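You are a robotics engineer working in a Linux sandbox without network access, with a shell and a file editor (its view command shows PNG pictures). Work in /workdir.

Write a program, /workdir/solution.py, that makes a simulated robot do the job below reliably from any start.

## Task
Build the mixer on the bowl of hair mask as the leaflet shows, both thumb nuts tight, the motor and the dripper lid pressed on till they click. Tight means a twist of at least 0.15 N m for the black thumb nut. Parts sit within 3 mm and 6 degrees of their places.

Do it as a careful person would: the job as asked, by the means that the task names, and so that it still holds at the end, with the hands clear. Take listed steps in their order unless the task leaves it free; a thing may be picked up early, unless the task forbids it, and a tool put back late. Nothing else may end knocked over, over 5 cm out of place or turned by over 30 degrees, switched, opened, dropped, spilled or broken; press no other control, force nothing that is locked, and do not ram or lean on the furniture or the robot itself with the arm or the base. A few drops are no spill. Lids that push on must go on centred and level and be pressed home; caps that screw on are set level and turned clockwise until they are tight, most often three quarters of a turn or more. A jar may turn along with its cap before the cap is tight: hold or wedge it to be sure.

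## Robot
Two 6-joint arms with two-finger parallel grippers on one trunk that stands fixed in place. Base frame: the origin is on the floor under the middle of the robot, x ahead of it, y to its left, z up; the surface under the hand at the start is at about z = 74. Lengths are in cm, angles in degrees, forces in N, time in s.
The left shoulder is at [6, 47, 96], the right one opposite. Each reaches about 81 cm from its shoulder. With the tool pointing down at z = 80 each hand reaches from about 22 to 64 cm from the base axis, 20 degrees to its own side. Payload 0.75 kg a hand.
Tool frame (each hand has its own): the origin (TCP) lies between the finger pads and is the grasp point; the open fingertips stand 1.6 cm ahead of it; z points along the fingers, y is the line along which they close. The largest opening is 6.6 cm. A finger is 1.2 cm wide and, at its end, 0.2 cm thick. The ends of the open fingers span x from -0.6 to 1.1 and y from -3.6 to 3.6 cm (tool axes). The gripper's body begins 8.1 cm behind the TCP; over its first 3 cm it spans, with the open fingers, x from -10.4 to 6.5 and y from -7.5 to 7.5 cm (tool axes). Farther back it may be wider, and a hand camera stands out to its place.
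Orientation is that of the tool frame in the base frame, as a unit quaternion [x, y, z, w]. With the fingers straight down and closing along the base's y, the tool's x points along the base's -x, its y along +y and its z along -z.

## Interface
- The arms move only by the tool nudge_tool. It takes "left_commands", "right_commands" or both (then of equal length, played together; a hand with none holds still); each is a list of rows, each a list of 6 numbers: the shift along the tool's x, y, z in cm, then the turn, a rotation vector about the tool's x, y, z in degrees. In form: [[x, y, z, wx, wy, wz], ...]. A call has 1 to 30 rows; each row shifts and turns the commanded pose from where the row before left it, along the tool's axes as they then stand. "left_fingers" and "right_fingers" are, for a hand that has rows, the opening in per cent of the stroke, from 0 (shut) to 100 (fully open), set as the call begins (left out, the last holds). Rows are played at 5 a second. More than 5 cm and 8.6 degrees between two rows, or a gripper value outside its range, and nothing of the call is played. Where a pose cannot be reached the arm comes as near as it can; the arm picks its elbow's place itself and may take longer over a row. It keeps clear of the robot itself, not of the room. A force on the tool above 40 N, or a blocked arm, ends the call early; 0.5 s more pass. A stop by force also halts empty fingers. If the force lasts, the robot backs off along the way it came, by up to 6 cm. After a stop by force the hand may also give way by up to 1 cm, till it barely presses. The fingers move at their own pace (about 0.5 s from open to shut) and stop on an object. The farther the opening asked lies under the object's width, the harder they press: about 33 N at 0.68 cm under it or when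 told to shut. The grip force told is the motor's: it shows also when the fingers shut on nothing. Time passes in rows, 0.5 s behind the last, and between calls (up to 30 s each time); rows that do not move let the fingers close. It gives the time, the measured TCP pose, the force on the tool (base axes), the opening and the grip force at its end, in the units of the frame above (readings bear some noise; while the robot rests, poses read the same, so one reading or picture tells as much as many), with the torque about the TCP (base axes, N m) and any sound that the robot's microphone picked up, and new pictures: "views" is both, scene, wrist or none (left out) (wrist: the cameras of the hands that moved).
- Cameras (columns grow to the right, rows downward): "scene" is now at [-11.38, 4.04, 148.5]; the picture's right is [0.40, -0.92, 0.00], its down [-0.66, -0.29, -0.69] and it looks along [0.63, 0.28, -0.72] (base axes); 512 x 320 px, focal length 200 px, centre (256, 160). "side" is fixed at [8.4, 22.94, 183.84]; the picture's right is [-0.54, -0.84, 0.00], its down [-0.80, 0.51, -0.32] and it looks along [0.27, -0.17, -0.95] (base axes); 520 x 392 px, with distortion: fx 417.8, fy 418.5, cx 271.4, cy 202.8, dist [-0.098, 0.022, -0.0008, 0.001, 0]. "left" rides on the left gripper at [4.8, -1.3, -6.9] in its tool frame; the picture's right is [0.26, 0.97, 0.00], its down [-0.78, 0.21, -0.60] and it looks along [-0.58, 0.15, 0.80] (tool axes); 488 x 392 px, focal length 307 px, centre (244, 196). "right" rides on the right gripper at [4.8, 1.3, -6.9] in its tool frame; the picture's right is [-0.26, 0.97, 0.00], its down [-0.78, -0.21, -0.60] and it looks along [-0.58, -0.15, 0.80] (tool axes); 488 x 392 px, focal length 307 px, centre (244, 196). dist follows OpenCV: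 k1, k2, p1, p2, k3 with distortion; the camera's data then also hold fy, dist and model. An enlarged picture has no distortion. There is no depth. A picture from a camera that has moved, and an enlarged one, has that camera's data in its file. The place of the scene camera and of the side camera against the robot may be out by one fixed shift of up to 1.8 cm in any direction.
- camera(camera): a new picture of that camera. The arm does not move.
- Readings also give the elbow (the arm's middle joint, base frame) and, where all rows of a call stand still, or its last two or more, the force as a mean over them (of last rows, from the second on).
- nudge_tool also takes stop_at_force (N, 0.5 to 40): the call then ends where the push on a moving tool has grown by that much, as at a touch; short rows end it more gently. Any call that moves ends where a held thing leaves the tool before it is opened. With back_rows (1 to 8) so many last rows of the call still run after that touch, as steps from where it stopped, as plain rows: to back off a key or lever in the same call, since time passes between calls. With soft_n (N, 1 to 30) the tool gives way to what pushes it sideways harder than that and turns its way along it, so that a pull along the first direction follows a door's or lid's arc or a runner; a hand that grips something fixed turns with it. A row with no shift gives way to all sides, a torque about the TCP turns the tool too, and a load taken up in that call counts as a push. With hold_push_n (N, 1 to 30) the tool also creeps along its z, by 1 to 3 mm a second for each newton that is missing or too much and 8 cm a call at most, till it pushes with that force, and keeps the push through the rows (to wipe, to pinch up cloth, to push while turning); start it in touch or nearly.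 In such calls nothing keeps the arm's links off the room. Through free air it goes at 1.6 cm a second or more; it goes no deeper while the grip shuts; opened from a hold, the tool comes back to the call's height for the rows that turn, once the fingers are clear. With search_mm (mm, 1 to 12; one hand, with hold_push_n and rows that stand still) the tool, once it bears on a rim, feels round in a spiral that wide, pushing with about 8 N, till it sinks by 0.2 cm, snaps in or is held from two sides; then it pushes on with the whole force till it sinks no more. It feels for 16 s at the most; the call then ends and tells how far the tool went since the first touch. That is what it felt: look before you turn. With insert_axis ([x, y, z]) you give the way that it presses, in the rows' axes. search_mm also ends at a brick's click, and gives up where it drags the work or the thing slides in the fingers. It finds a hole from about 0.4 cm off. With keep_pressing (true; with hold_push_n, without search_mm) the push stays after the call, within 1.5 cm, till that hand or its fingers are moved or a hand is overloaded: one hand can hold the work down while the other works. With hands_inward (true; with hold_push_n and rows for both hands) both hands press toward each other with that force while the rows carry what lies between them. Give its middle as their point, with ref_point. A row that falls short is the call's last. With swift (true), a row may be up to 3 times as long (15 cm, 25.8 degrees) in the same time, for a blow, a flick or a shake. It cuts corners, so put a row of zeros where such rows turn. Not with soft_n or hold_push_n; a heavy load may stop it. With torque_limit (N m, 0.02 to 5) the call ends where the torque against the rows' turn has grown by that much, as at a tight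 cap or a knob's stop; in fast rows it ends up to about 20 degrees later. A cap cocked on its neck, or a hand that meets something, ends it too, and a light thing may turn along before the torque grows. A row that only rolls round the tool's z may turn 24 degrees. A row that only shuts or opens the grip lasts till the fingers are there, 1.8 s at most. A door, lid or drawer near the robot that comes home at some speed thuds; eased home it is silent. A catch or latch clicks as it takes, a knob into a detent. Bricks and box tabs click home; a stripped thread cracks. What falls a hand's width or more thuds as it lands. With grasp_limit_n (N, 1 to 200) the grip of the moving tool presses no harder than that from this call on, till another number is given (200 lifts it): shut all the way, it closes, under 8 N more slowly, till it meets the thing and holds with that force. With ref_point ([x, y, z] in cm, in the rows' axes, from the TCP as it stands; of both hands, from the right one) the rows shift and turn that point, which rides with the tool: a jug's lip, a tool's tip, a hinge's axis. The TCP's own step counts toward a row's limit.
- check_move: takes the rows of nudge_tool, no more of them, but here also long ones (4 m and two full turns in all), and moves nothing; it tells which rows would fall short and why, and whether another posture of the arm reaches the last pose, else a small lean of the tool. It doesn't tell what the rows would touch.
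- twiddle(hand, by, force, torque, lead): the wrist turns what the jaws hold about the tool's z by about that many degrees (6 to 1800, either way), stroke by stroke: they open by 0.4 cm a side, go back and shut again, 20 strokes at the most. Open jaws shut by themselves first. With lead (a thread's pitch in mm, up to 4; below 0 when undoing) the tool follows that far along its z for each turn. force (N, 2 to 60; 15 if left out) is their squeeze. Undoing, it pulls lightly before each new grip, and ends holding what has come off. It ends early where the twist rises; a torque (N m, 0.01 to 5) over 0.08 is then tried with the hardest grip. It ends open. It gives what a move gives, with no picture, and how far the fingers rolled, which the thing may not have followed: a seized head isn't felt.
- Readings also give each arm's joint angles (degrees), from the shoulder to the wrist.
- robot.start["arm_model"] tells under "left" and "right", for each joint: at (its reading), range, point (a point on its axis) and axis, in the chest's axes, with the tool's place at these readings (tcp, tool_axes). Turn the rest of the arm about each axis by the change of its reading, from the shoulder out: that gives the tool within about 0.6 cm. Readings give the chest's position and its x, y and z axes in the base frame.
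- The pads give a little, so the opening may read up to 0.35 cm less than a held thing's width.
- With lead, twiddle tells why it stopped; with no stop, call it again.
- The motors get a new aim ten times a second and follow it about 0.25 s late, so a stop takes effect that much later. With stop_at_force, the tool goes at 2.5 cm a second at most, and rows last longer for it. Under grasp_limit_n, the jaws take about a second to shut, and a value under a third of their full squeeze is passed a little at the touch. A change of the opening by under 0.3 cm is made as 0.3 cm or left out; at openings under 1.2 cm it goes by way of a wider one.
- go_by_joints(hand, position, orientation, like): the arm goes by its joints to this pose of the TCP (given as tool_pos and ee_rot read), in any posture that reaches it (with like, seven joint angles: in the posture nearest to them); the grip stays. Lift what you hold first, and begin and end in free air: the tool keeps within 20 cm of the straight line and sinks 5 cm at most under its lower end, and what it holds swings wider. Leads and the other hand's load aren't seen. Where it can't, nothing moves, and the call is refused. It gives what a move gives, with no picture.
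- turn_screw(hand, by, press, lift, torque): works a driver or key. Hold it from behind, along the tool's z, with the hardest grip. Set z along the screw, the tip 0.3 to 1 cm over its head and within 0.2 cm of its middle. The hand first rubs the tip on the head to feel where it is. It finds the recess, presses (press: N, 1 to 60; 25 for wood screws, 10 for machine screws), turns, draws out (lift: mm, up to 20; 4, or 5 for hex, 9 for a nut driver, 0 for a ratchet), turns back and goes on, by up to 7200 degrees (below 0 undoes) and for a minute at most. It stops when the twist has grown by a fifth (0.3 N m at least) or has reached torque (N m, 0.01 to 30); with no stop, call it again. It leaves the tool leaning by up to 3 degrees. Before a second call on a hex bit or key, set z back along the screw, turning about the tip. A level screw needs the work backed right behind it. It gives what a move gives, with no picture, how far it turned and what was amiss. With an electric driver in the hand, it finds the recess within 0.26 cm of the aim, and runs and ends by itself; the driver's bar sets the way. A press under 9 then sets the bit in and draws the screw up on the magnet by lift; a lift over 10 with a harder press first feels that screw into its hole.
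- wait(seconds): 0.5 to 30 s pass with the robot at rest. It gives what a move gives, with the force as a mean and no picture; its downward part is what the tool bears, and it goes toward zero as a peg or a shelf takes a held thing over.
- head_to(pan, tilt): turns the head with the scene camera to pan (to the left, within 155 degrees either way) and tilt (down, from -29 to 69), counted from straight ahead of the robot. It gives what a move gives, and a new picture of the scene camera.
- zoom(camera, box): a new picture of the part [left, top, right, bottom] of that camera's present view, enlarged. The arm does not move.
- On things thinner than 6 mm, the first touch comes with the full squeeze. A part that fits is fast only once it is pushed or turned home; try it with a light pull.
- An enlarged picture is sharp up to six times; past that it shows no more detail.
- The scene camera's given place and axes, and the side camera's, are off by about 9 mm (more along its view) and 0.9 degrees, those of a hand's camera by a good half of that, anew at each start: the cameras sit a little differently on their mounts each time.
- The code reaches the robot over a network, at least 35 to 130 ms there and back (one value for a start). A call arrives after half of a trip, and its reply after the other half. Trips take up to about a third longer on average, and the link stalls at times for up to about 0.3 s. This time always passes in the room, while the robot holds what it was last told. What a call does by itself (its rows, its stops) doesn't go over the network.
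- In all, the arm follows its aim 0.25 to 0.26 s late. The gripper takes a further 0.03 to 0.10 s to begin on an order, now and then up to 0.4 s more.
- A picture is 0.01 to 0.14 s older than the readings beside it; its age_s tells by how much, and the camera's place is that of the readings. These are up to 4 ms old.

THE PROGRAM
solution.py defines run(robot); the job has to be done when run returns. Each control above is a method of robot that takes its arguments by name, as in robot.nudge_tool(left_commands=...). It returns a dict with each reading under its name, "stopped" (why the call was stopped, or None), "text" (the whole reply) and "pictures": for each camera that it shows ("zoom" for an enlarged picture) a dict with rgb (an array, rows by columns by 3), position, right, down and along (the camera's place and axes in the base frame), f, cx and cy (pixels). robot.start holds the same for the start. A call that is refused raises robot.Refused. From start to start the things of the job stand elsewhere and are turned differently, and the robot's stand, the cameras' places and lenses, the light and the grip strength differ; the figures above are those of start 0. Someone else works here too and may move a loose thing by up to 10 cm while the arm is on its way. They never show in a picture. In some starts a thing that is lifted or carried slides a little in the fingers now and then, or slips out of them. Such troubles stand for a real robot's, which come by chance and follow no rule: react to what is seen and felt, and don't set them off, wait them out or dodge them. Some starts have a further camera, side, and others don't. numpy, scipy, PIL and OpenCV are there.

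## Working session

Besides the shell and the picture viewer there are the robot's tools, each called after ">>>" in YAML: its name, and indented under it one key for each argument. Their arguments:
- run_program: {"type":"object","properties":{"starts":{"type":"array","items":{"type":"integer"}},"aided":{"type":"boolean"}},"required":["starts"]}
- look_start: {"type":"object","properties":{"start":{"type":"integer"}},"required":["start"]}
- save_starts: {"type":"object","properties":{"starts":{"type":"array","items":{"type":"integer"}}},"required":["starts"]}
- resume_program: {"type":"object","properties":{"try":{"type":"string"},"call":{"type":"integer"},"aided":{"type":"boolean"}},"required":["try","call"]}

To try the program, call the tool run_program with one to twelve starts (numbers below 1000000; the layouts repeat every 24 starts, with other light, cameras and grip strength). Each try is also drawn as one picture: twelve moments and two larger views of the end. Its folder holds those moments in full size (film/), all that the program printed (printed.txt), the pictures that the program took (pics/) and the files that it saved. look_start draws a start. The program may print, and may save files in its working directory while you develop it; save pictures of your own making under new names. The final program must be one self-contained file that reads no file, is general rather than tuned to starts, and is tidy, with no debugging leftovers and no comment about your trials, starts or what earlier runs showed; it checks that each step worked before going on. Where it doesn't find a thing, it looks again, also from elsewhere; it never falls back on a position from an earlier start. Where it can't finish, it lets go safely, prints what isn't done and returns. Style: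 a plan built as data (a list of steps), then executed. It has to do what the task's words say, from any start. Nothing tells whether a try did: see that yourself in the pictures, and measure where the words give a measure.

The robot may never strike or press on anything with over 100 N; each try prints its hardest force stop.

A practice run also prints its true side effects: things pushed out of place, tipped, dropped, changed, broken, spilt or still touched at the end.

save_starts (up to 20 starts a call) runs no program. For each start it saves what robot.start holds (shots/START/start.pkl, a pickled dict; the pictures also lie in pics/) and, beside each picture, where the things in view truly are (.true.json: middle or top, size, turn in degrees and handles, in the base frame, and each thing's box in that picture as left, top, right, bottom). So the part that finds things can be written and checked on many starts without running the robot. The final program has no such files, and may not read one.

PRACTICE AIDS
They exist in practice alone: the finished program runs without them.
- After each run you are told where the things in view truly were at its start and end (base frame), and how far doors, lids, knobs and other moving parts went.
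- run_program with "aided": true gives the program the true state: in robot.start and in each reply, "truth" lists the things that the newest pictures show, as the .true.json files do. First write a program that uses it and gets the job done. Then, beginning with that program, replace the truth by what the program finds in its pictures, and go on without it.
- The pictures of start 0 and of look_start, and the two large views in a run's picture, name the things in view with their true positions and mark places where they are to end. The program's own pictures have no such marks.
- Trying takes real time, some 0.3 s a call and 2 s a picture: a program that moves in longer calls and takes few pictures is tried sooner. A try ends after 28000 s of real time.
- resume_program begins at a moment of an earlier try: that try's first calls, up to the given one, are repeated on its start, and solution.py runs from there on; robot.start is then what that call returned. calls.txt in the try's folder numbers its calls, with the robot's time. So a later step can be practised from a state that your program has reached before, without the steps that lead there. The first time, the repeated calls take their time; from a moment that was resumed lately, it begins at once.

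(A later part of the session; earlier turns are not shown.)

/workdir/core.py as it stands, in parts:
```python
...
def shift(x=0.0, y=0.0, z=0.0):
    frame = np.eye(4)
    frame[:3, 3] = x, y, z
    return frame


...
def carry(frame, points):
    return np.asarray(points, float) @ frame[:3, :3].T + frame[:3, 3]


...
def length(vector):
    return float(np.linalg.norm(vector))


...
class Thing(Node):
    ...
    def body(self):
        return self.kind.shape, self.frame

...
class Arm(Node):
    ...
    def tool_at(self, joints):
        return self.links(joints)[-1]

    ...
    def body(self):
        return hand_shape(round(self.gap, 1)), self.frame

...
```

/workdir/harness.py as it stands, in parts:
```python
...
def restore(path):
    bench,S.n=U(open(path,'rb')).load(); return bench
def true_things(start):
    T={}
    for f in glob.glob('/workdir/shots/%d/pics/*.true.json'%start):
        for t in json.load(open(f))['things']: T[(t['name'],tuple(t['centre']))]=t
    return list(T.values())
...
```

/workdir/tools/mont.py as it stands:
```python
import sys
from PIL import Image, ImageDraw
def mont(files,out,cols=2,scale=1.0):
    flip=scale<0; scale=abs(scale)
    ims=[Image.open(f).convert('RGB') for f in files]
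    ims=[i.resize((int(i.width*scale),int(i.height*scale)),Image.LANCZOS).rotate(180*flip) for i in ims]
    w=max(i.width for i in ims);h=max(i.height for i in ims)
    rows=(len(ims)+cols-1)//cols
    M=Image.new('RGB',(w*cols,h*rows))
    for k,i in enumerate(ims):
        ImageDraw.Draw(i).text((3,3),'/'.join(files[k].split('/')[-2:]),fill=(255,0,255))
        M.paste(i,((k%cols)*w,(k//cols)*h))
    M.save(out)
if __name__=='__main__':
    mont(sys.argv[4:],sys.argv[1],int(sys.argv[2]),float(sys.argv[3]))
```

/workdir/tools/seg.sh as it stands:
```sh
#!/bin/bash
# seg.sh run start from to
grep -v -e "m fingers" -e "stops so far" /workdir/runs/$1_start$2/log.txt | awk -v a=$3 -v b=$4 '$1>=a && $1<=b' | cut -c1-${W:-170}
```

View /workdir/v/a.png

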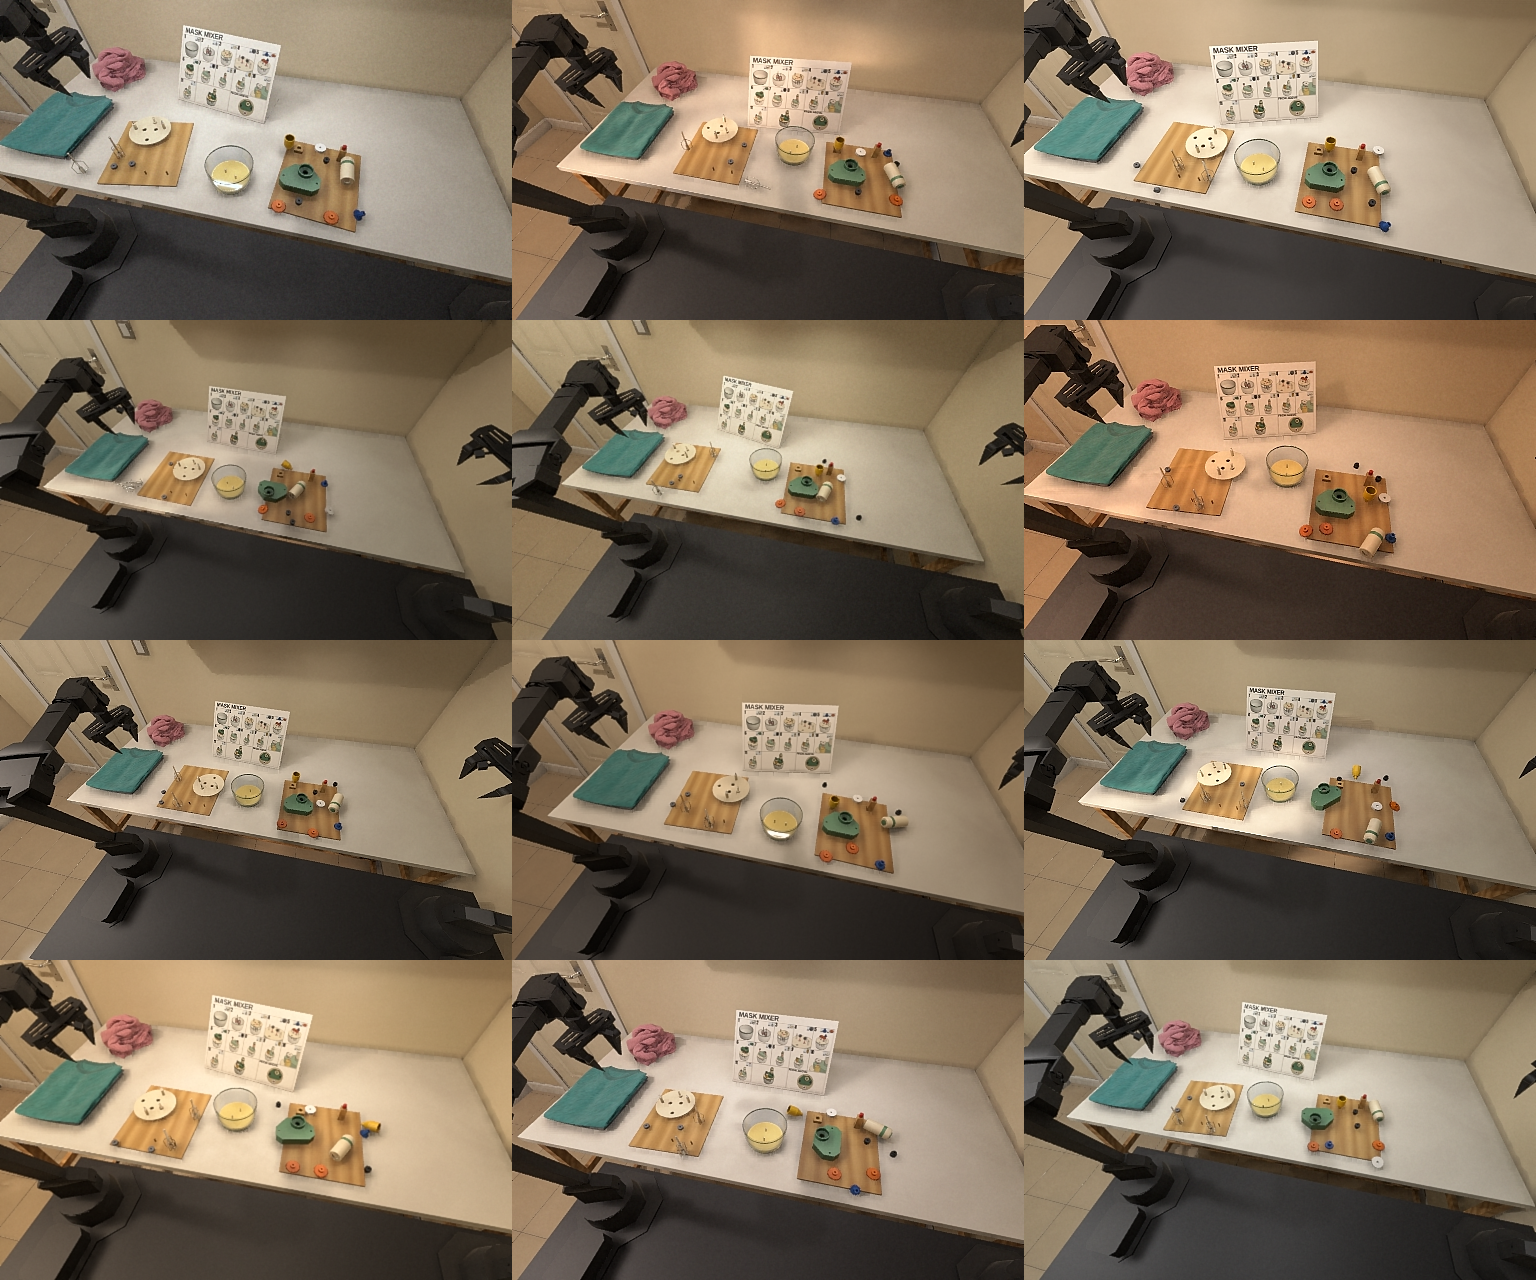

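```bash
cd /workdir; python3 - <<'E'
from harness import *
b=restore('runs/041_start36/ck/bush 1.pkl')
T=b.left.tool_at(np.array([-41,41,98,32,78,24.]))@shift(z=2.0)
print(T)
for s in b.left.body[0].solids:
    h=carry(T,s.hull); k=np.argsort(h[:,2])[:3]; print(h[k].round(1).tolist())
E
grep -l "" runs/041_start36/pics/*zoom.json | wc -l; python3 tools/mont.py v/a.png 3 1 runs/041_start36/pics/0{08,09,12,13,16,17}_zoom.png
```

```text
[[-0.05 -1.   -0.04 38.94]
 [-0.71  0.07 -0.7  59.56]
 [ 0.71 -0.01 -0.71 76.81]
 [ 0.    0.    0.    1.  ]]
[[37.1, 58.6, 75.5], [37.3, 58.6, 75.5], [37.1, 57.9, 76.2]]
[[40.4, 58.4, 75.5], [40.6, 58.4, 75.5], [40.4, 57.7, 76.3]]
[[35.3, 63.2, 77.5], [37.2, 63.1, 77.5], [34.5, 64.6, 78.1]]
[[41.2, 62.8, 77.5], [43.0, 62.7, 77.5], [41.4, 64.1, 78.2]]
[[31.9, 67.4, 80.9], [46.9, 66.4, 81.0], [32.0, 69.2, 82.6]]
[[36.5, 62.4, 83.3], [41.7, 62.1, 83.3], [36.6, 64.6, 85.5]]
[[37.5, 73.4, 75.8], [42.3, 73.1, 75.9], [37.7, 77.3, 79.7]]
[[36.0, 69.5, 82.0], [43.2, 69.0, 82.1], [35.6, 65.0, 86.5]]
312
```

View /workdir/v/a.png

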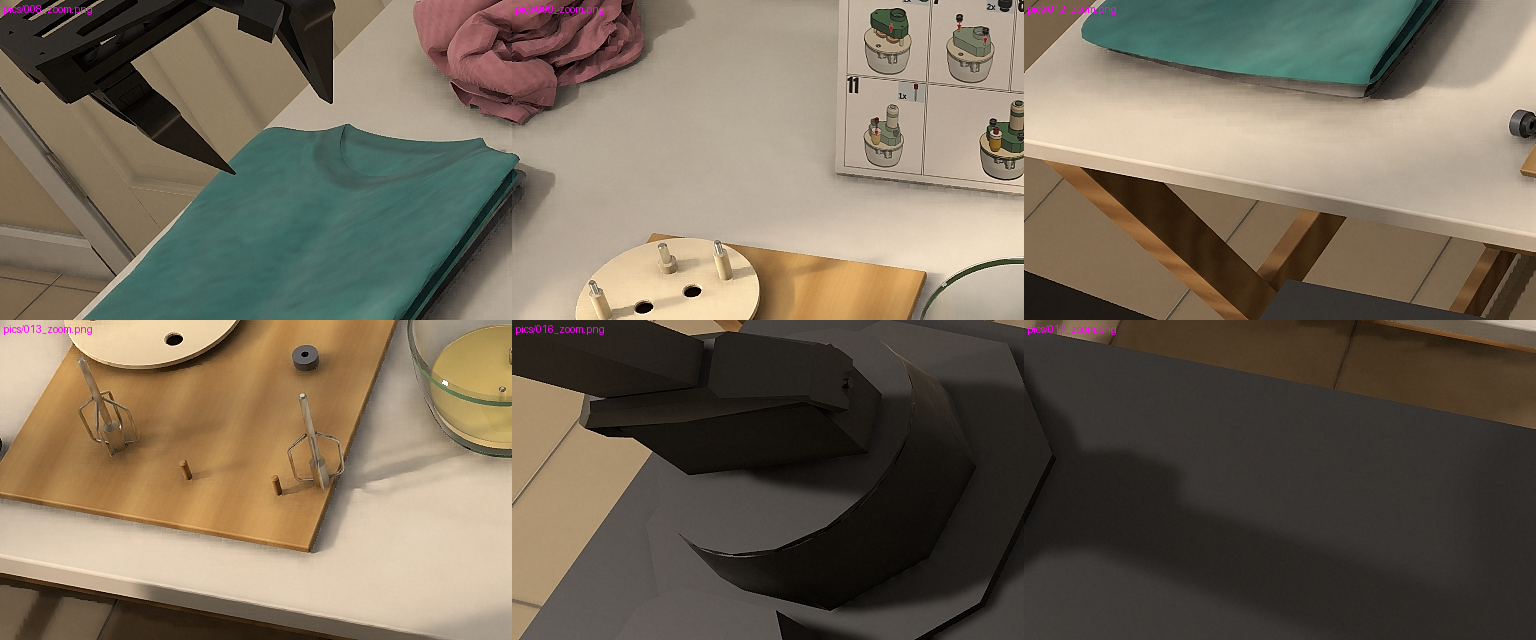

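```bash
cd /workdir; W=150 bash tools/seg.sh 041 39 500 625 | grep -v -e "  m l" -e "  m r" | head -120
```

```text
 501  travel left [29. 22. 88. -2. 67. 73.] short -0.2
 503 FIT left thumb nut 1 pitch 2
 504   settle [ 0.03  0.02  0.11  0.07 -0.08 -0.22]
 509   settle [-0.03 -0.01 -0.04  0.13  0.07  0.01]
 510   nut off [0.1  0.65 0.23]
 510   nut off [0.1  0.65 0.23]
 510   nut off [0.1  0.65 0.23]
 510   sink to 0.62 at 0.65 aside [0. 0.] off [ 0.06 -0.08  0.    0.13 -0.19 -0.15] F [1.4, -0.2, 5.6] gap 2.03
 511   press 7 F [-5.7, 3.7, 7.6] at [ 0.09 -0.03 -0.17 -0.07 -0.09  0.11]
 512   roll 311 at 156 T 0.06 F 8 ('l lid', [51.9, 23.8, 84.7], 157.0, 0) ('b nut', [46.6, 25.6, 88.1], -143.0, 0)
 514   nut off [0.05 0.47 0.65]
 516   fingers left 3.6 -> 3.64 0.1
 519 SEAT thumb nut [0.03 0.55 0.48]
 519 CHECKPOINT thumb nut 1 call 519 real 1756 cpu 261 robot 957.3
 519 STEP thumb nut 1 tight
 519  travel left [ 28.  22.  86.   0.  70. 156.] short -0.2
 524   settle [ 0.02 -0.07  0.05 -0.21 -0.34 -0.13]
 525   fingers left 0 -> 2.08 32.8
 526   press 7 F [-6.7, 3.3, 10.9] at [ 0.01 -0.07 -0.   -0.01 -0.19 -0.03]
 527   roll 312 at 155 T 0.03 F 10 ('l lid', [51.8, 23.8, 84.7], 157.0, 0) ('b nut', [46.6, 25.6, 88.0], -94.0, 0)
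 531   settle [-0.06  0.06 -0.22  0.24  0.33 -0.03]
 532   fingers left 0 -> 2.05 33.3
 533   press 7 F [4.3, -2.2, 10.9] at [-0.04  0.03 -0.24  0.24  0.33 -0.03]
 534   roll 312 at 156 T 0.02 F 7 ('l lid', [51.7, 23.9, 84.7], 157.0, 0) ('b nut', [46.5, 25.7, 88.0], -46.0, 0)
 538   settle [ 0.15  0.04 -0.05  0.14 -0.13 -0.28]
 539   fingers left 0 -> 2.03 33.4
 540   press 7 F [9.0, -3.8, 13.4] at [ 0.11  0.06 -0.08  0.09 -0.24 -0.03]
 541   roll 312 at 155 T 0.05 F 8 ('l lid', [51.7, 23.9, 84.7], 156.0, 0) ('b nut', [46.6, 25.8, 87.9], 3.0, 0)
 545   settle [ 0.07 -0.03  0.09  0.1  -0.24 -0.13]
 546   fingers left 0 -> 2.08 32.9
 547   press 7 F [0.2, -0.2, 11.6] at [ 0.05 -0.    0.05 -0.06 -0.29 -0.18]
 549   roll 312 at 156 T 0.01 F 12 ('l lid', [51.6, 23.9, 84.7], 155.0, 0) ('b nut', [46.4, 25.8, 87.8], 51.0, 0)
 552   settle [-0.03 -0.05 -0.16 -0.01  0.07 -0.03]
 553   fingers left 0 -> 2.03 33.0
 554   press 7 F [9.8, -5.1, 11.4] at [-0.01 -0.01 -0.2  -0.06 -0.03  0.12]
 556   roll 312 at 156 T 0.01 F 7 ('l lid', [51.5, 24.0, 84.8], 156.0, 1) ('b nut', [46.3, 25.9, 87.7], 97.0, 1)
 560   settle [ 0.05 -0.02  0.11 -0.12  0.13 -0.14]
 561   fingers left 0 -> 2.03 33.2
 562   press 7 F [8.7, -5.1, 16.0] at [ 0.08 -0.02  0.08 -0.16 -0.24  0.12]
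 564   moved mixer bowl [51.7, 24.0, 78.6] 158.0 -> [51.3, 23.1, 78.4] 149.0
 564   roll 312 at 154 T 0.22 F 9 ('l lid', [51.1, 23.1, 84.7], 147.0, 0) ('b nut', [46.3, 25.8, 87.6], 152.0, 0)
 566   moved mixer bowl [51.3, 23.1, 78.4] 149.0 -> [53.8, 27.1, 78.4] 132.0
 568   moved mixer bowl [53.8, 27.1, 78.4] 132.0 -> [54.0, 27.2, 78.6] 132.0
 568   settle [-0.8  -1.11 -0.25 -0.1   0.62 -1.58]
 569   moved mixer bowl [54.0, 27.2, 78.6] 132.0 -> [53.8, 27.2, 78.4] 132.0
 569   fingers left 0 -> 0.0 24.8
 570   moved mixer bowl [53.8, 27.2, 78.4] 132.0 -> [54.6, 27.3, 78.4] 132.0
 570   fingers left 3.6 -> 3.56 0.0
 573   m FAIL l thumb nut score 0.03 seen 209 step [ 0.11  0.05 -0.03 -0.02  0.02 -0.75] chi 1 true [-5.47 -5.82  0.04] tilt 0.4/0
 573   m FAIL l thumb nut score 0.03 seen 209 step [ 0.11  0.04 -0.03 -0.07 -0.03 -0.48] chi 0 true [-5.47 -5.82  0.04] tilt 0.4/0
 573   m FAIL l thumb nut score 0.40 seen 77 step [  4.34   0.42  -1.96   0.68  -0.3  -10.51] chi 43 true [-5.47 -5.82  0.04] tilt 0.4/0
 573   m FAIL l thumb nut score 0.04 seen 207 step [ -0.05   0.1   -0.29  -1.04   4.58 -11.44] chi 12 true [-5.47 -5.82  0.04] tilt 0.4/0
 573  travel left [ 20.  17.  88.  15.  68. 138.] short -0.5
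 575   m FAIL l thumb nut score 0.03 seen 203 step [ 0.18  0.27  0.03  0.02 -0.03 -2.85] chi 1 true [-5.47 -5.82  0.04] tilt 0.4/0
 575   m FAIL l thumb nut score 0.03 seen 204 step [ 0.19  0.27  0.05  0.04 -0.23 -1.99] chi 1 true [-5.47 -5.82  0.04] tilt 0.4/0
 575   m FAIL l thumb nut score 0.02 seen 203 step [ 0.2   0.23  0.06 -0.09 -0.18 -1.55] chi 0 true [-5.47 -5.82  0.04] tilt 0.4/0
 575   m FAIL l thumb nut score 0.13 seen 167 step [  4.48   1.     1.09   4.12   0.86 -17.42] chi 14 true [-5.47 -5.82  0.04] tilt 0.4/0
 575   m FAIL l cover score 0.02 seen 85 step [ 0.01  0.11  0.1   0.03  0.13 -1.56] chi 2 true [-2.81 -3.99 -0.04] tilt 0.9/0
 575  travel left [ 39.  20.  85. -16.  72. 135.] short -0.5
 577   m FAIL l thumb nut score 0.11 seen 222 step [ 0.16  0.5  -0.62 -0.28 -0.7  -3.52] chi 7 true [-5.47 -5.82  0.04] tilt 0.4/0
 577   m FAIL l thumb nut score 0.14 seen 223 step [ 0.17  0.52 -0.73 -0.67 -1.34 -2.29] chi 8 true [-5.47 -5.82  0.04] tilt 0.4/0
 577   m FAIL l thumb nut score 0.12 seen 223 step [ 0.21  0.67 -0.87 -0.52 -1.69 -2.21] chi 7 true [-5.47 -5.82  0.04] tilt 0.4/0
 577   m FAIL l cover score 0.33 seen 182 step [-0.32  0.52 -0.03 -0.96  0.8  -9.26] chi 37 true [-0.49 -1.27 -0.06] tilt 1.3/0
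 577  travel left [ 23.  -0. 117.  18.  35. 103.] short -0.5
 579   m FAIL l thumb nut score 0.03 seen 151 step [ 0.13  0.18 -0.32  0.03 -0.04 -0.03] chi 3 true [ 0.7  -0.61 -0.4 ] tilt 0.3/0
 579   m FAIL l thumb nut score 0.20 seen 144 step [-0.46 -1.08  0.07  0.63  0.33  2.24] chi 12 true [ 0.7  -0.61 -0.4 ] tilt 0.3/0
 579 SEAT thumb nut [ 0.3  -0.19  0.52]
 579 MISHAP thumb nut 1 tight: the thumb nut does not get tight
 579 STEP thumb nut 1 tight
 579  travel left [ 19.  25.  80.   0.  73. 156.] short -0.4
 584   settle [ 0.06  0.04 -0.    0.14 -0.12  0.3 ]
 585   fingers left 0 -> 2.05 33.1
 586   press 7 F [6.6, -2.4, 13.0] at [ 0.06  0.03 -0.05  0.1  -0.23  0.2 ]
 587    ! nudge_tool stopped in row 2 (left hand): the torque grew by the amount asked; the commanded pose is now the measured one []
 587   roll 312 at -154 T -0.20 F -0 ('l lid', [54.8, 27.2, 84.7], 125.0, 0) ('b nut', [51.3, 31.5, 87.6], 116.0, 0)
 588    tighten at -152 T 0.09 F 0 ('l lid', [54.7, 27.3, 84.7], 124.0, 0)
 589    tighten at -150 T 0.11 F 6 ('l lid', [54.7, 27.2, 84.7], 122.0, 0)
 590    tighten at -147 T 0.19 F 8 ('l lid', [54.7, 27.2, 84.7], 122.0, 0)
 591    tighten at -145 T 0.32 F 6 ('l lid', [54.7, 27.1, 84.7], 121.0, 0)
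 592    tighten at -142 T 0.30 F 5 ('l lid', [54.6, 27.1, 84.7], 120.0, 0)
 593    tighten at -139 T 0.27 F 9 ('l lid', [54.6, 27.2, 84.7], 119.0, 0)
 594    tighten at -136 T 0.31 F 9 ('l lid', [54.7, 27.1, 84.7], 119.0, 0)
 595    tighten at -133 T 0.34 F 14 ('l lid', [54.7, 27.1, 84.7], 119.0, 0)
 597   fingers left 3.6 -> 3.56 0.0
 600 SEAT thumb nut [ 0.01 -0.    0.25]
 600 CHECKPOINT thumb nut 1 tight call 600 real 2292 cpu 267 robot 1116.6
 600 STEP thumb nut 2
 601  travel left [ 22.  20.  76.   6.  68. 113.] short -0.2
 603  travel left [-20. -15. 100.   0.  85.  90.] short -0.5
 604  travel right [ 42.  48.  50. -15.  91. -47.] short -0.3
 606   spot thumb nut [ 48.1  -15.74  75.8 ] tilt 0 true [-0.9   0.06  0.  ] 0 [0.62 0.62 0.36]
 607  travel right [ 24.  43.  58.  10.  84. -98.] short -0.0
 609   m FAIL r thumb nut score 0.30 seen 264 step [-0.07 -0.08  0.66  7.65 -6.72  0.13] chi 15 true [-0.82  0.16  0.  ] tilt 180.0/0
 609   m FAIL r thumb nut score 0.30 seen 336 step [-0.09 -0.15  0.89  0.16  0.12 -0.04] chi 6 true [-0.82  0.16  0.  ] tilt 180.0/0
 609   m FAIL r thumb nut score 0.19 seen 250 step [-0.01  0.1   0.47  7.11  4.05  0.64] chi 1 true [-0.86 -0.08  0.22] tilt 98.8/0
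 609   m FAIL r thumb nut score 0.31 seen 336 step [-0.   -0.01  0.04 -6.9  -3.79  0.05] chi 1 true [-0.86 -0.08  0.22] tilt 98.8/0
 609 IDENT thumb nut [ 48.08 -15.76  75.84] tilt 0 true [-0.92  0.04  0.04] 0
 609 PICK right thumb nut pitch 0 w 2.18 at [ 48.08 -15.76  75.84]
 609  travel right [38. 46. 68. -4. 65. -5.] short -0.1
 615   settle [ 0.03 -0.02  0.   -0.07 -0.1   0.13]
 617   fingers right 0 -> 2.03 33.2
 619 STAGE right [36.  -0.5 74.8]
 619  travel right [58. 53. 56. -4. 71.  1.] short -0.0
 624   settle [-0.01  0.02 -0.08 -0.15 -0.18  0.13]
```

```bash
cd /workdir; sed -n 552,572p runs/041_start39/calls.txt; grep -E "^ 56[2-9]" runs/041_start39/log.txt | cut -c1-250; cat runs/041_start39/printed.txt | head -30; W=190 bash tools/seg.sh 041 39 795 830 | grep -v "travel" | head -50
```

```text
552 1033.0 s nudge_tool
553 1034.4 s nudge_tool
554 1035.9 s nudge_tool
555 1045.7 s nudge_tool
556 1049.3 s nudge_tool
557 1050.8 s nudge_tool
558 1054.2 s nudge_tool
559 1055.4 s nudge_tool
560 1056.3 s nudge_tool
561 1057.7 s nudge_tool
562 1059.0 s nudge_tool
563 1065.6 s nudge_tool
564 1069.5 s nudge_tool
565 1070.7 s nudge_tool
566 1073.8 s nudge_tool
567 1075.2 s nudge_tool
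568 1076.5 s nudge_tool
569 1077.9 s nudge_tool
570 1079.2 s nudge_tool
571 1080.8 s nudge_tool
572 1080.8 s zoom
 562   press 7 F [8.7, -5.1, 16.0] at [ 0.08 -0.02  0.08 -0.16 -0.24  0.12]
 564   moved mixer bowl [51.7, 24.0, 78.6] 158.0 -> [51.3, 23.1, 78.4] 149.0
 564   roll 312 at 154 T 0.22 F 9 ('l lid', [51.1, 23.1, 84.7], 147.0, 0) ('b nut', [46.3, 25.8, 87.6], 152.0, 0)
 566   moved mixer bowl [51.3, 23.1, 78.4] 149.0 -> [53.8, 27.1, 78.4] 132.0
 568   moved mixer bowl [53.8, 27.1, 78.4] 132.0 -> [54.0, 27.2, 78.6] 132.0
 568   settle [-0.8  -1.11 -0.25 -0.1   0.62 -1.58]
 569   moved mixer bowl [54.0, 27.2, 78.6] 132.0 -> [53.8, 27.2, 78.4] 132.0
 569   fingers left 0 -> 0.0 24.8
beater 2: the beater is not where it was thought to be
thumb nut 1 tight: the thumb nut does not get tight
motor: the fingers did not get the motor
motor: no free way for the right arm
drip pin: the fingers did not get the drip pin
drip pin: the drip pin is not where it was thought to be
drip pin: the drip pin lies otherwise than it seemed
drip pin: the drip pin is not where it was thought to be
The mixer is built.
 795   moved cordless motor [57.6, -21.8, 77.0] 104.0 -> [57.1, -22.0, 78.7] 102.0
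 796   m r motor score 0.69 seen 155 step [ 0.02  0.02 -0.   -0.02 -0.03 -0.08] chi 0 true [-0.93  0.08  0.03] tilt 88.2/88
 796 PASS right [0, 0, 0, 0, 0, 0, 0, 0]
 799   m r motor score 0.67 seen 155 step [-0.   -0.01  0.    1.11 -0.16  0.43] chi 1 true [-1.02  0.01  0.08] tilt 56.5/57
 800   m l motor score 0.50 seen 161 step [ 0.1   0.13  0.13 -0.51  0.15  0.11] chi 10 true [-0.94  0.08  0.16] tilt 57.0/57
 802   m FAIL l motor score 0.03 seen 165 step [-0.09  0.03  0.03  1.22 -0.91  1.13] chi 8 true [-0.88  0.36  0.14] tilt 58.2/33
 802   m FAIL l motor score 0.07 seen 149 step [-0.15  0.12  0.51 -4.95 -3.93  5.94] chi 15 true [-0.88  0.36  0.14] tilt 58.2/33
 802   m FAIL l motor score 0.20 seen 167 step [-0.07 -0.44  0.39 11.98 -5.43  8.64] chi 2 true [-0.88  0.36  0.14] tilt 58.2/33
 802   m l motor score 0.52 seen 203 step [-0.07 -0.2   0.02 26.81 -3.29  9.55] chi 1 true [-0.87 -0.3  -0.23] tilt 33.3/33
 806   settle [ 1.55  1.02  1.94 -2.33 -0.77  2.73]
 808   fingers left 0 -> 3.22 33.3
 809   fingers left 5.4 -> 5.38 0.1
 810 MISHAP motor: the fingers did not get the motor
 812   fingers right 0 -> 4.26 33.1
 812 STEP motor
 812 STAGE right [37.5 -2.  74.8]
 812 MISHAP motor: no free way for the right arm
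 814   fingers right 0 -> 4.26 32.6
 814 STEP motor
 814 STAGE right [37.5 -2.  74.8]
 816   m r motor score 0.62 seen 160 step [-0.09  0.23  0.16  9.01  4.7  -3.03] chi 6 true [-0.92 -0.04  0.02] tilt 7.5/7
 819   settle [ 5.27 -5.44 -0.69 -0.99 -0.26 -6.85]
 821   fingers right 5.4 -> 5.38 0.3
 827   spot motor MISSING [0.]
 827   spot motor [42.19 -6.6  79.7 ] tilt 0 true [-0.91 -0.    0.  ] 0 [0.61 0.3  0.26]
 830   m r motor score 0.67 seen 217 step [-0.11  0.05  0.24 -0.14 -0.41  0.02] chi 1 true [-1.    0.04  0.17] tilt 0.4/0
 830   m r motor score 0.67 seen 167 step [ 0.08 -0.01  0.01  0.07  0.58  3.08] chi 8 true [-0.95  0.02  0.07] tilt 0.1/0
 830   m FAIL r motor score 0.29 seen 235 step [ 0.43  0.07 -0.98  1.51  7.06  1.3 ] chi 22 true [-1.54 -0.01 -0.  ] tilt 180.0/0
 830   m r motor score 0.39 seen 175 step [ 0.61  0.04 -0.76  0.12 -0.25  0.08] chi 10 true [-0.89  0.04 -0.6 ] tilt 179.7/0
 830   m r motor score 0.67 seen 217 step [-0.11  0.05  0.24 -0.14 -0.41  0.02] chi 1 true [-1.    0.04  0.17] tilt 0.4/0
 830   m r motor score 0.67 seen 167 step [ 0.08 -0.01  0.01  0.07  0.58  3.08] chi 8 true [-0.95  0.02  0.07] tilt 0.1/0
 830 IDENT motor [42.15 -6.58 79.77] tilt 0 true [-0.95  0.02  0.07] 0
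 830 PICK left motor pitch 30 w 4.4 at [42.15 -6.58 79.77]
```

```bash
cd /workdir; for d in runs/040_start{28,31} runs/041_start{29,33,34,35,36,38,39}; do echo "== $d: $(awk '/STEP drip pin/{f=1} f' $d/log.txt | grep -E 'PICK|PASS|FIT|SEAT drip|MISHAP|PUT|fingers (left|right) 0 ' | head -14 | sed 's/^ *//; s/drip pin//; s/  */ /g' | cut -c1-60 | tr '\n' ';')"; done; python3 - <<'E'
from harness import *
for s in range(20):
    T={t['name']:t['centre'] for t in true_things(s)}
    p=np.array(T.get('red drip pin',[0,0,0])); b=np.array(T['mixer bowl'])
    print(s,p,'R %.0f L %.0f'%(length(p[:2]-(6,-47)),length(p[:2]-(6,47))),'bowl',b[:2],'R %.0f L %.0f'%(length(b[:2]-(6,-47)),length(b[:2]-(6,47))))
E
```

```text
== runs/040_start28: 985 PICK right pitch 75 w 1.5 at [ 62.02 -18.61 78.71];993 fingers right 0 -> 1.34 32.3;997 FIT right pitch 74;1022 SEAT [ 0.06 -0.02 0.4 ];1023 MISHAP The mixer is built.;
== runs/040_start31: 923 PICK right pitch 30 w 1.5 at [ 56.16 -16.94 78.74];931 fingers right 0 -> 1.36 33.4;933 PASS right [-135, -135, -135, -135, -135, -135, -135, -1;946 fingers left 0 -> 0.32 32.3;950 PASS left [-135, 135, 120, 120, 120, 120, -105, -105];963 fingers right 0 -> 1.36 33.4;967 PASS right [15, 15, -15, -15, 15, 15, 30, -15];980 fingers left 0 -> 1.36 32.8;985 FIT left pitch 15;1011 SEAT [0.01 0.01 0.43];1012 MISHAP The mixer is built.;
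== runs/041_start29: 891 PICK right pitch 75 w 1.5 at [ 55.37 -12.09 78.76];899 fingers right 0 -> 1.34 33.4;902 FIT right pitch 70;1027 MISHAP : the drip pin does not go on;1028 fingers right 0 -> 1.34 33.0;1030 FIT right pitch 70;1148 MISHAP : the drip pin does not go on;1149 fingers right 0 -> 1.34 33.4;1151 FIT right pitch 82;1154 MISHAP : the drip pin is not over its place;1155 fingers right 0 -> 1.34 32.9;1155 PUT DOWN right;1181 MISHAP : the drip pin is not where it was thought to be;1205 MISHAP : the drip pin is not where it was thought to be;
== runs/041_start33: 918 PICK right pitch 90 w 1.5 at [ 54.27 -18.1 78.74];927 fingers right 0 -> 2.02 33.0;929 MISHAP : the fingers did not get the drip pin;939 PICK right pitch 0 w 1.5 at [ 54.07 -18.62 78.68];945 fingers right 0 -> 1.31 32.7;947 PASS right [90, -90, 90, -90, 105, 105, -135, -135];957 fingers left 0 -> 1.7 32.8;960 MISHAP : the drip pin can't be made out in the hand;961 fingers left 0 -> 1.7 33.4;964 MISHAP : the right arm was stopped on its way;965 fingers left 0 -> 1.63 32.6;966 PUT DOWN left;971 FIT left pitch 90;973 MISHAP : the drip pin can't be made out in the hand;
== runs/041_start34: 895 PICK right pitch 60 w 1.5 at [ 60.21 -16.69 78.7 ];901 fingers right 0 -> 1.34 32.8;904 FIT right pitch 56;1041 MISHAP : the drip pin does not go on;1042 fingers right 0 -> 1.33 33.2;1044 FIT right pitch 57;1156 MISHAP : the drip pin does not go on;1157 fingers right 0 -> 1.33 33.0;1159 FIT right pitch 92;1269 MISHAP : the drip pin does not go on;1270 fingers right 0 -> 1.33 33.3;1271 PUT DOWN right;1297 MISHAP : the drip pin is not where it was thought to be;1368 MISHAP : the drip pin is not to be found;
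== runs/041_start35: 843 PICK right pitch 45 w 1.5 at [ 55.28 -27.51 78.87];850 fingers right 0 -> 1.34 33.1;853 FIT right pitch 44;880 SEAT [ 0.16 -0.07 0.04];890 MISHAP The mixer is built.;
== runs/041_start36: 1050 PICK right pitch -60 w 1.5 at [ 60.05 -23.51 78.82];1059 fingers right 0 -> 1.35 31.5;1062 FIT right pitch -60;1092 SEAT [ 0.15 -0.05 0.95];1102 MISHAP The mixer is built.;
== runs/041_start38: 975 PICK right pitch -75 w 1.5 at [ 55.57 -17.28 78.69];982 fingers right 0 -> 0.0 26.2;984 MISHAP : the fingers did not get the drip pin;994 PICK right pitch -75 w 1.5 at [ 56.3 -15.43 78.68];1002 fingers right 0 -> 1.33 32.8;1007 FIT right pitch -75;1129 MISHAP : the drip pin does not go on;1130 fingers right 0 -> 1.33 33.2;1132 FIT right pitch -75;1252 MISHAP : the drip pin does not go on;1253 fingers right 0 -> 1.33 32.9;1254 PUT DOWN right;1281 PICK right pitch -105 w 1.5 at [30.17 -2.27 75.31];1287 fingers right 0 -> 1.33 33.1;
== runs/041_start39: 1009 PICK right pitch 90 w 1.5 at [ 60.27 -17.44 78.73];1017 fingers right 0 -> 2.0 32.7;1019 MISHAP : the fingers did not get the drip pin;1029 PICK right pitch 90 w 1.5 at [ 58.31 -17.79 78.54];1032 MISHAP : the drip pin is not where it was thought to be;1055 PICK right pitch 60 w 0.5 at [ 57.55 -16.97 78.7 ];1057 MISHAP : the drip pin lies otherwise than it seemed;1079 PICK right pitch -30 w 0.5 at [ 58.04 -17.03 78.73];1082 MISHAP : the drip pin is not where it was thought to be;1105 PICK right pitch 90 w 1.5 at [ 58.58 -16.72 78.71];1112 fingers right 0 -> 1.33 33.1;1114 PASS right [0, 15, 0, 0, 15, 0, -45, -45];1126 fingers left 0 -> 1.35 33.2;1131 FIT left pitch 0;
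0 [ 57.3 -18.1  78.7] R 59 L 83 bowl [46.6 19. ] R 77 L 49
1 [ 54.9 -15.3  78.7] R 58 L 79 bowl [38.7 21. ] R 75 L 42
2 [ 56.7 -21.5  78.7] R 57 L 85 bowl [42.6 12.9] R 70 L 50
3 [ 60.5 -27.5  78.7] R 58 L 92 bowl [55.6  5.3] R 72 L 65
4 [ 61.9 -19.   78.7] R 63 L 86 bowl [49.3 14.9] R 76 L 54
5 [ 55.5 -12.5  78.7] R 60 L 77 bowl [42.7 22.6] R 79 L 44
6 [ 55.5 -12.5  78.7] R 60 L 77 bowl [42.4 24.7] R 80 L 43
7 [ 55.5 -17.5  78.7] R 58 L 81 bowl [49.4 17.8] R 78 L 52
8 [ 60.5 -12.5  78.7] R 65 L 81 bowl [56.7 18.2] R 83 L 58
9 [ 54.5 -17.9  78.7] R 57 L 81 bowl [53.5 12.5] R 76 L 59
10 [ 59.8 -17.1  78.7] R 62 L 84 bowl [49. 19.] R 79 L 51
11 [ 54.9 -27.5  78.7] R 53 L 89 bowl [38.8  7.2] R 63 L 52
12 [ 59.9 -23.   78.7] R 59 L 88 bowl [52.4 17.6] R 80 L 55
13 [ 55.5 -17.5  78.7] R 58 L 81 bowl [48.6 20.9] R 80 L 50
14 [ 55.5 -17.5  78.7] R 58 L 81 bowl [42.9 15.8] R 73 L 48
15 [ 61.2 -17.5  78.7] R 63 L 85 bowl [52.9 23.9] R 85 L 52
16 [ 55.5 -12.5  78.7] R 60 L 77 bowl [43.4 21.4] R 78 L 45
17 [ 54.4 -16.3  78.7] R 57 L 80 bowl [39.9 20.2] R 75 L 43
18 [ 55.5 -17.5  78.7] R 58 L 81 bowl [50.  20.2] R 80 L 52
19 [ 60.5 -17.5  78.7] R 62 L 84 bowl [46.4 17.8] R 76 L 50
```

```bash
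cd /workdir; python3 - <<'E'
import glob,re,numpy as np
R=[]
for f in glob.glob('runs/04[01]_start*/log.txt'):
    for l in open(f):
        if '  settle [' in l:
            v=np.array(l.split('[')[1].split(']')[0].split(),float); R.append((np.linalg.norm(v[:3]),f[5:16],l.strip()))
d=np.array([r[0] for r in R]); print(len(d),np.percentile(d,[50,90,99]))
for r in sorted(R,reverse=True)[:45]: print('%.2f'%r[0],r[1],r[2])
E
grep -h "stopped in row" runs/04[01]_start*/log.txt | grep -v torque | cut -c1-130 | awk '{print $1,$8,$9,$20,$21,$22}' | tr '\n' ';'
```

```text
1342 [0.13765888 0.33555923 0.8305591 ]
7.61 041_start39 819   settle [ 5.27 -5.44 -0.69 -0.99 -0.26 -6.85]
2.68 041_start39 806   settle [ 1.55  1.02  1.94 -2.33 -0.77  2.73]
2.30 041_start27 772   settle [ 1.45  1.78  0.09  0.58 -0.13  2.14]
1.64 041_start36 298   settle [ 0.32  1.28  0.98  1.38 -2.09  0.55]
1.50 041_start36 280   settle [ 0.26  1.12  0.96  1.17 -1.98  0.55]
1.48 041_start36 262   settle [ 0.24  1.17  0.87  1.   -1.7   0.66]
1.39 041_start39 568   settle [-0.8  -1.11 -0.25 -0.1   0.62 -1.58]
1.06 041_start27 776   settle [ 0.59  0.83 -0.31  0.12  0.22  1.  ]
1.05 041_start29 906   settle [-0.03 -0.29 -1.01 -1.17  0.47  0.02]
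0.89 041_start29 927   settle [-0.21 -0.18 -0.85 -0.97  0.72  0.23]
0.88 041_start34 872   settle [-0.13 -0.18 -0.85 -0.98  0.33  0.18]
0.84 041_start30 91   settle [-0.19  0.73  0.38  0.91 -0.83  0.24]
0.84 041_start38 432   settle [-0.01  0.18  0.82  0.41 -0.42 -0.13]
0.84 041_start29 1120   settle [-0.14 -0.1  -0.82 -0.8   0.09  0.29]
0.82 041_start38 1120   settle [ 0.1   0.08  0.81  0.4  -0.5   0.05]
0.79 041_start38 1242   settle [ 0.13  0.01  0.78  0.42 -0.38 -0.23]
0.79 041_start39 837   settle [-0.22  0.1  -0.75  0.75  0.46 -0.32]
0.76 041_start29 1095   settle [ 0.02  0.06  0.76  0.55 -0.27  0.11]
0.75 041_start38 1223   settle [-0.01 -0.11 -0.74 -0.56  0.27  0.07]
0.72 041_start29 936   settle [-0.1   0.19  0.69  0.69 -0.    0.15]
0.71 041_start27 739   settle [-0.5  -0.46 -0.22  0.01  0.35 -0.84]
0.71 040_start31 136   settle [-0.05  0.16 -0.69  0.44  0.31  0.03]
0.71 041_start29 1017   settle [ 0.01  0.2   0.68  0.57 -0.27  0.27]
0.71 041_start38 1157   settle [-0.09 -0.13 -0.69 -0.59  0.29  0.01]
0.71 041_start38 1177   settle [ 0.08  0.17  0.68  0.54 -0.15  0.06]
0.70 041_start38 1034   settle [-0.08 -0.08 -0.69 -0.31  0.42 -0.09]
0.69 041_start35 751   settle [-0.04 -0.03 -0.69 -0.25  0.15  0.07]
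0.68 040_start24 478   settle [-0.13 -0.26 -0.62 -0.59  0.22 -0.32]
0.68 041_start29 1064   settle [ 0.03  0.1   0.67  0.65 -0.17 -0.13]
0.67 041_start38 1081   settle [-0.01  0.09  0.66  0.54  0.02 -0.03]
0.66 041_start29 1058   settle [-0.02  0.09  0.65  0.55 -0.14  0.22]
0.62 041_start38 1124   settle [-0.08  0.14  0.6   0.58 -0.08  0.12]
0.61 041_start38 483   settle [ 0.05 -0.12 -0.6  -0.45  0.28 -0.13]
0.61 041_start29 1135   settle [ 0.05  0.04  0.61  0.33 -0.22 -0.17]
0.60 041_start39 433   settle [-0.19  0.33 -0.47  0.79  0.6   0.08]
0.59 041_start34 1257   settle [-0.03  0.12  0.58  0.41 -0.49  0.12]
0.59 041_start33 793   settle [-0.07 -0.21 -0.55 -0.56  0.57 -0.04]
0.59 041_start34 1224   settle [ 0.01  0.04  0.59  0.36 -0.32  0.19]
0.58 041_start29 981   settle [ 0.11  0.06  0.57  0.53 -0.28 -0.12]
0.58 041_start27 782   settle [ 0.38  0.43  0.06  0.12 -0.11  0.54]
0.58 041_start36 513   settle [-0.12 -0.12 -0.55 -0.42  0.22  0.22]
0.57 041_start34 1245   settle [ 0.03  0.09  0.56  0.58 -0.33  0.1 ]
0.57 041_start30 101   settle [-0.34 -0.05 -0.45  0.28  0.79 -0.06]
0.55 041_start38 1211   settle [ 0.04  0.11  0.54  0.72  0.24 -0.1 ]
0.55 041_start27 755   settle [ 0.34  0.41  0.13  0.11 -0.11  0.42]
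962 (right hand): N (the readings;964 (right hand): N (the readings;967 (left hand): N (the readings;263 (left hand): N (the readings;281 (left hand): N (the readings;299 (left hand): N (the readings;400 (right hand): N (the readings;667 (left hand): now the measured;804 (left hand): N (the readings;
```

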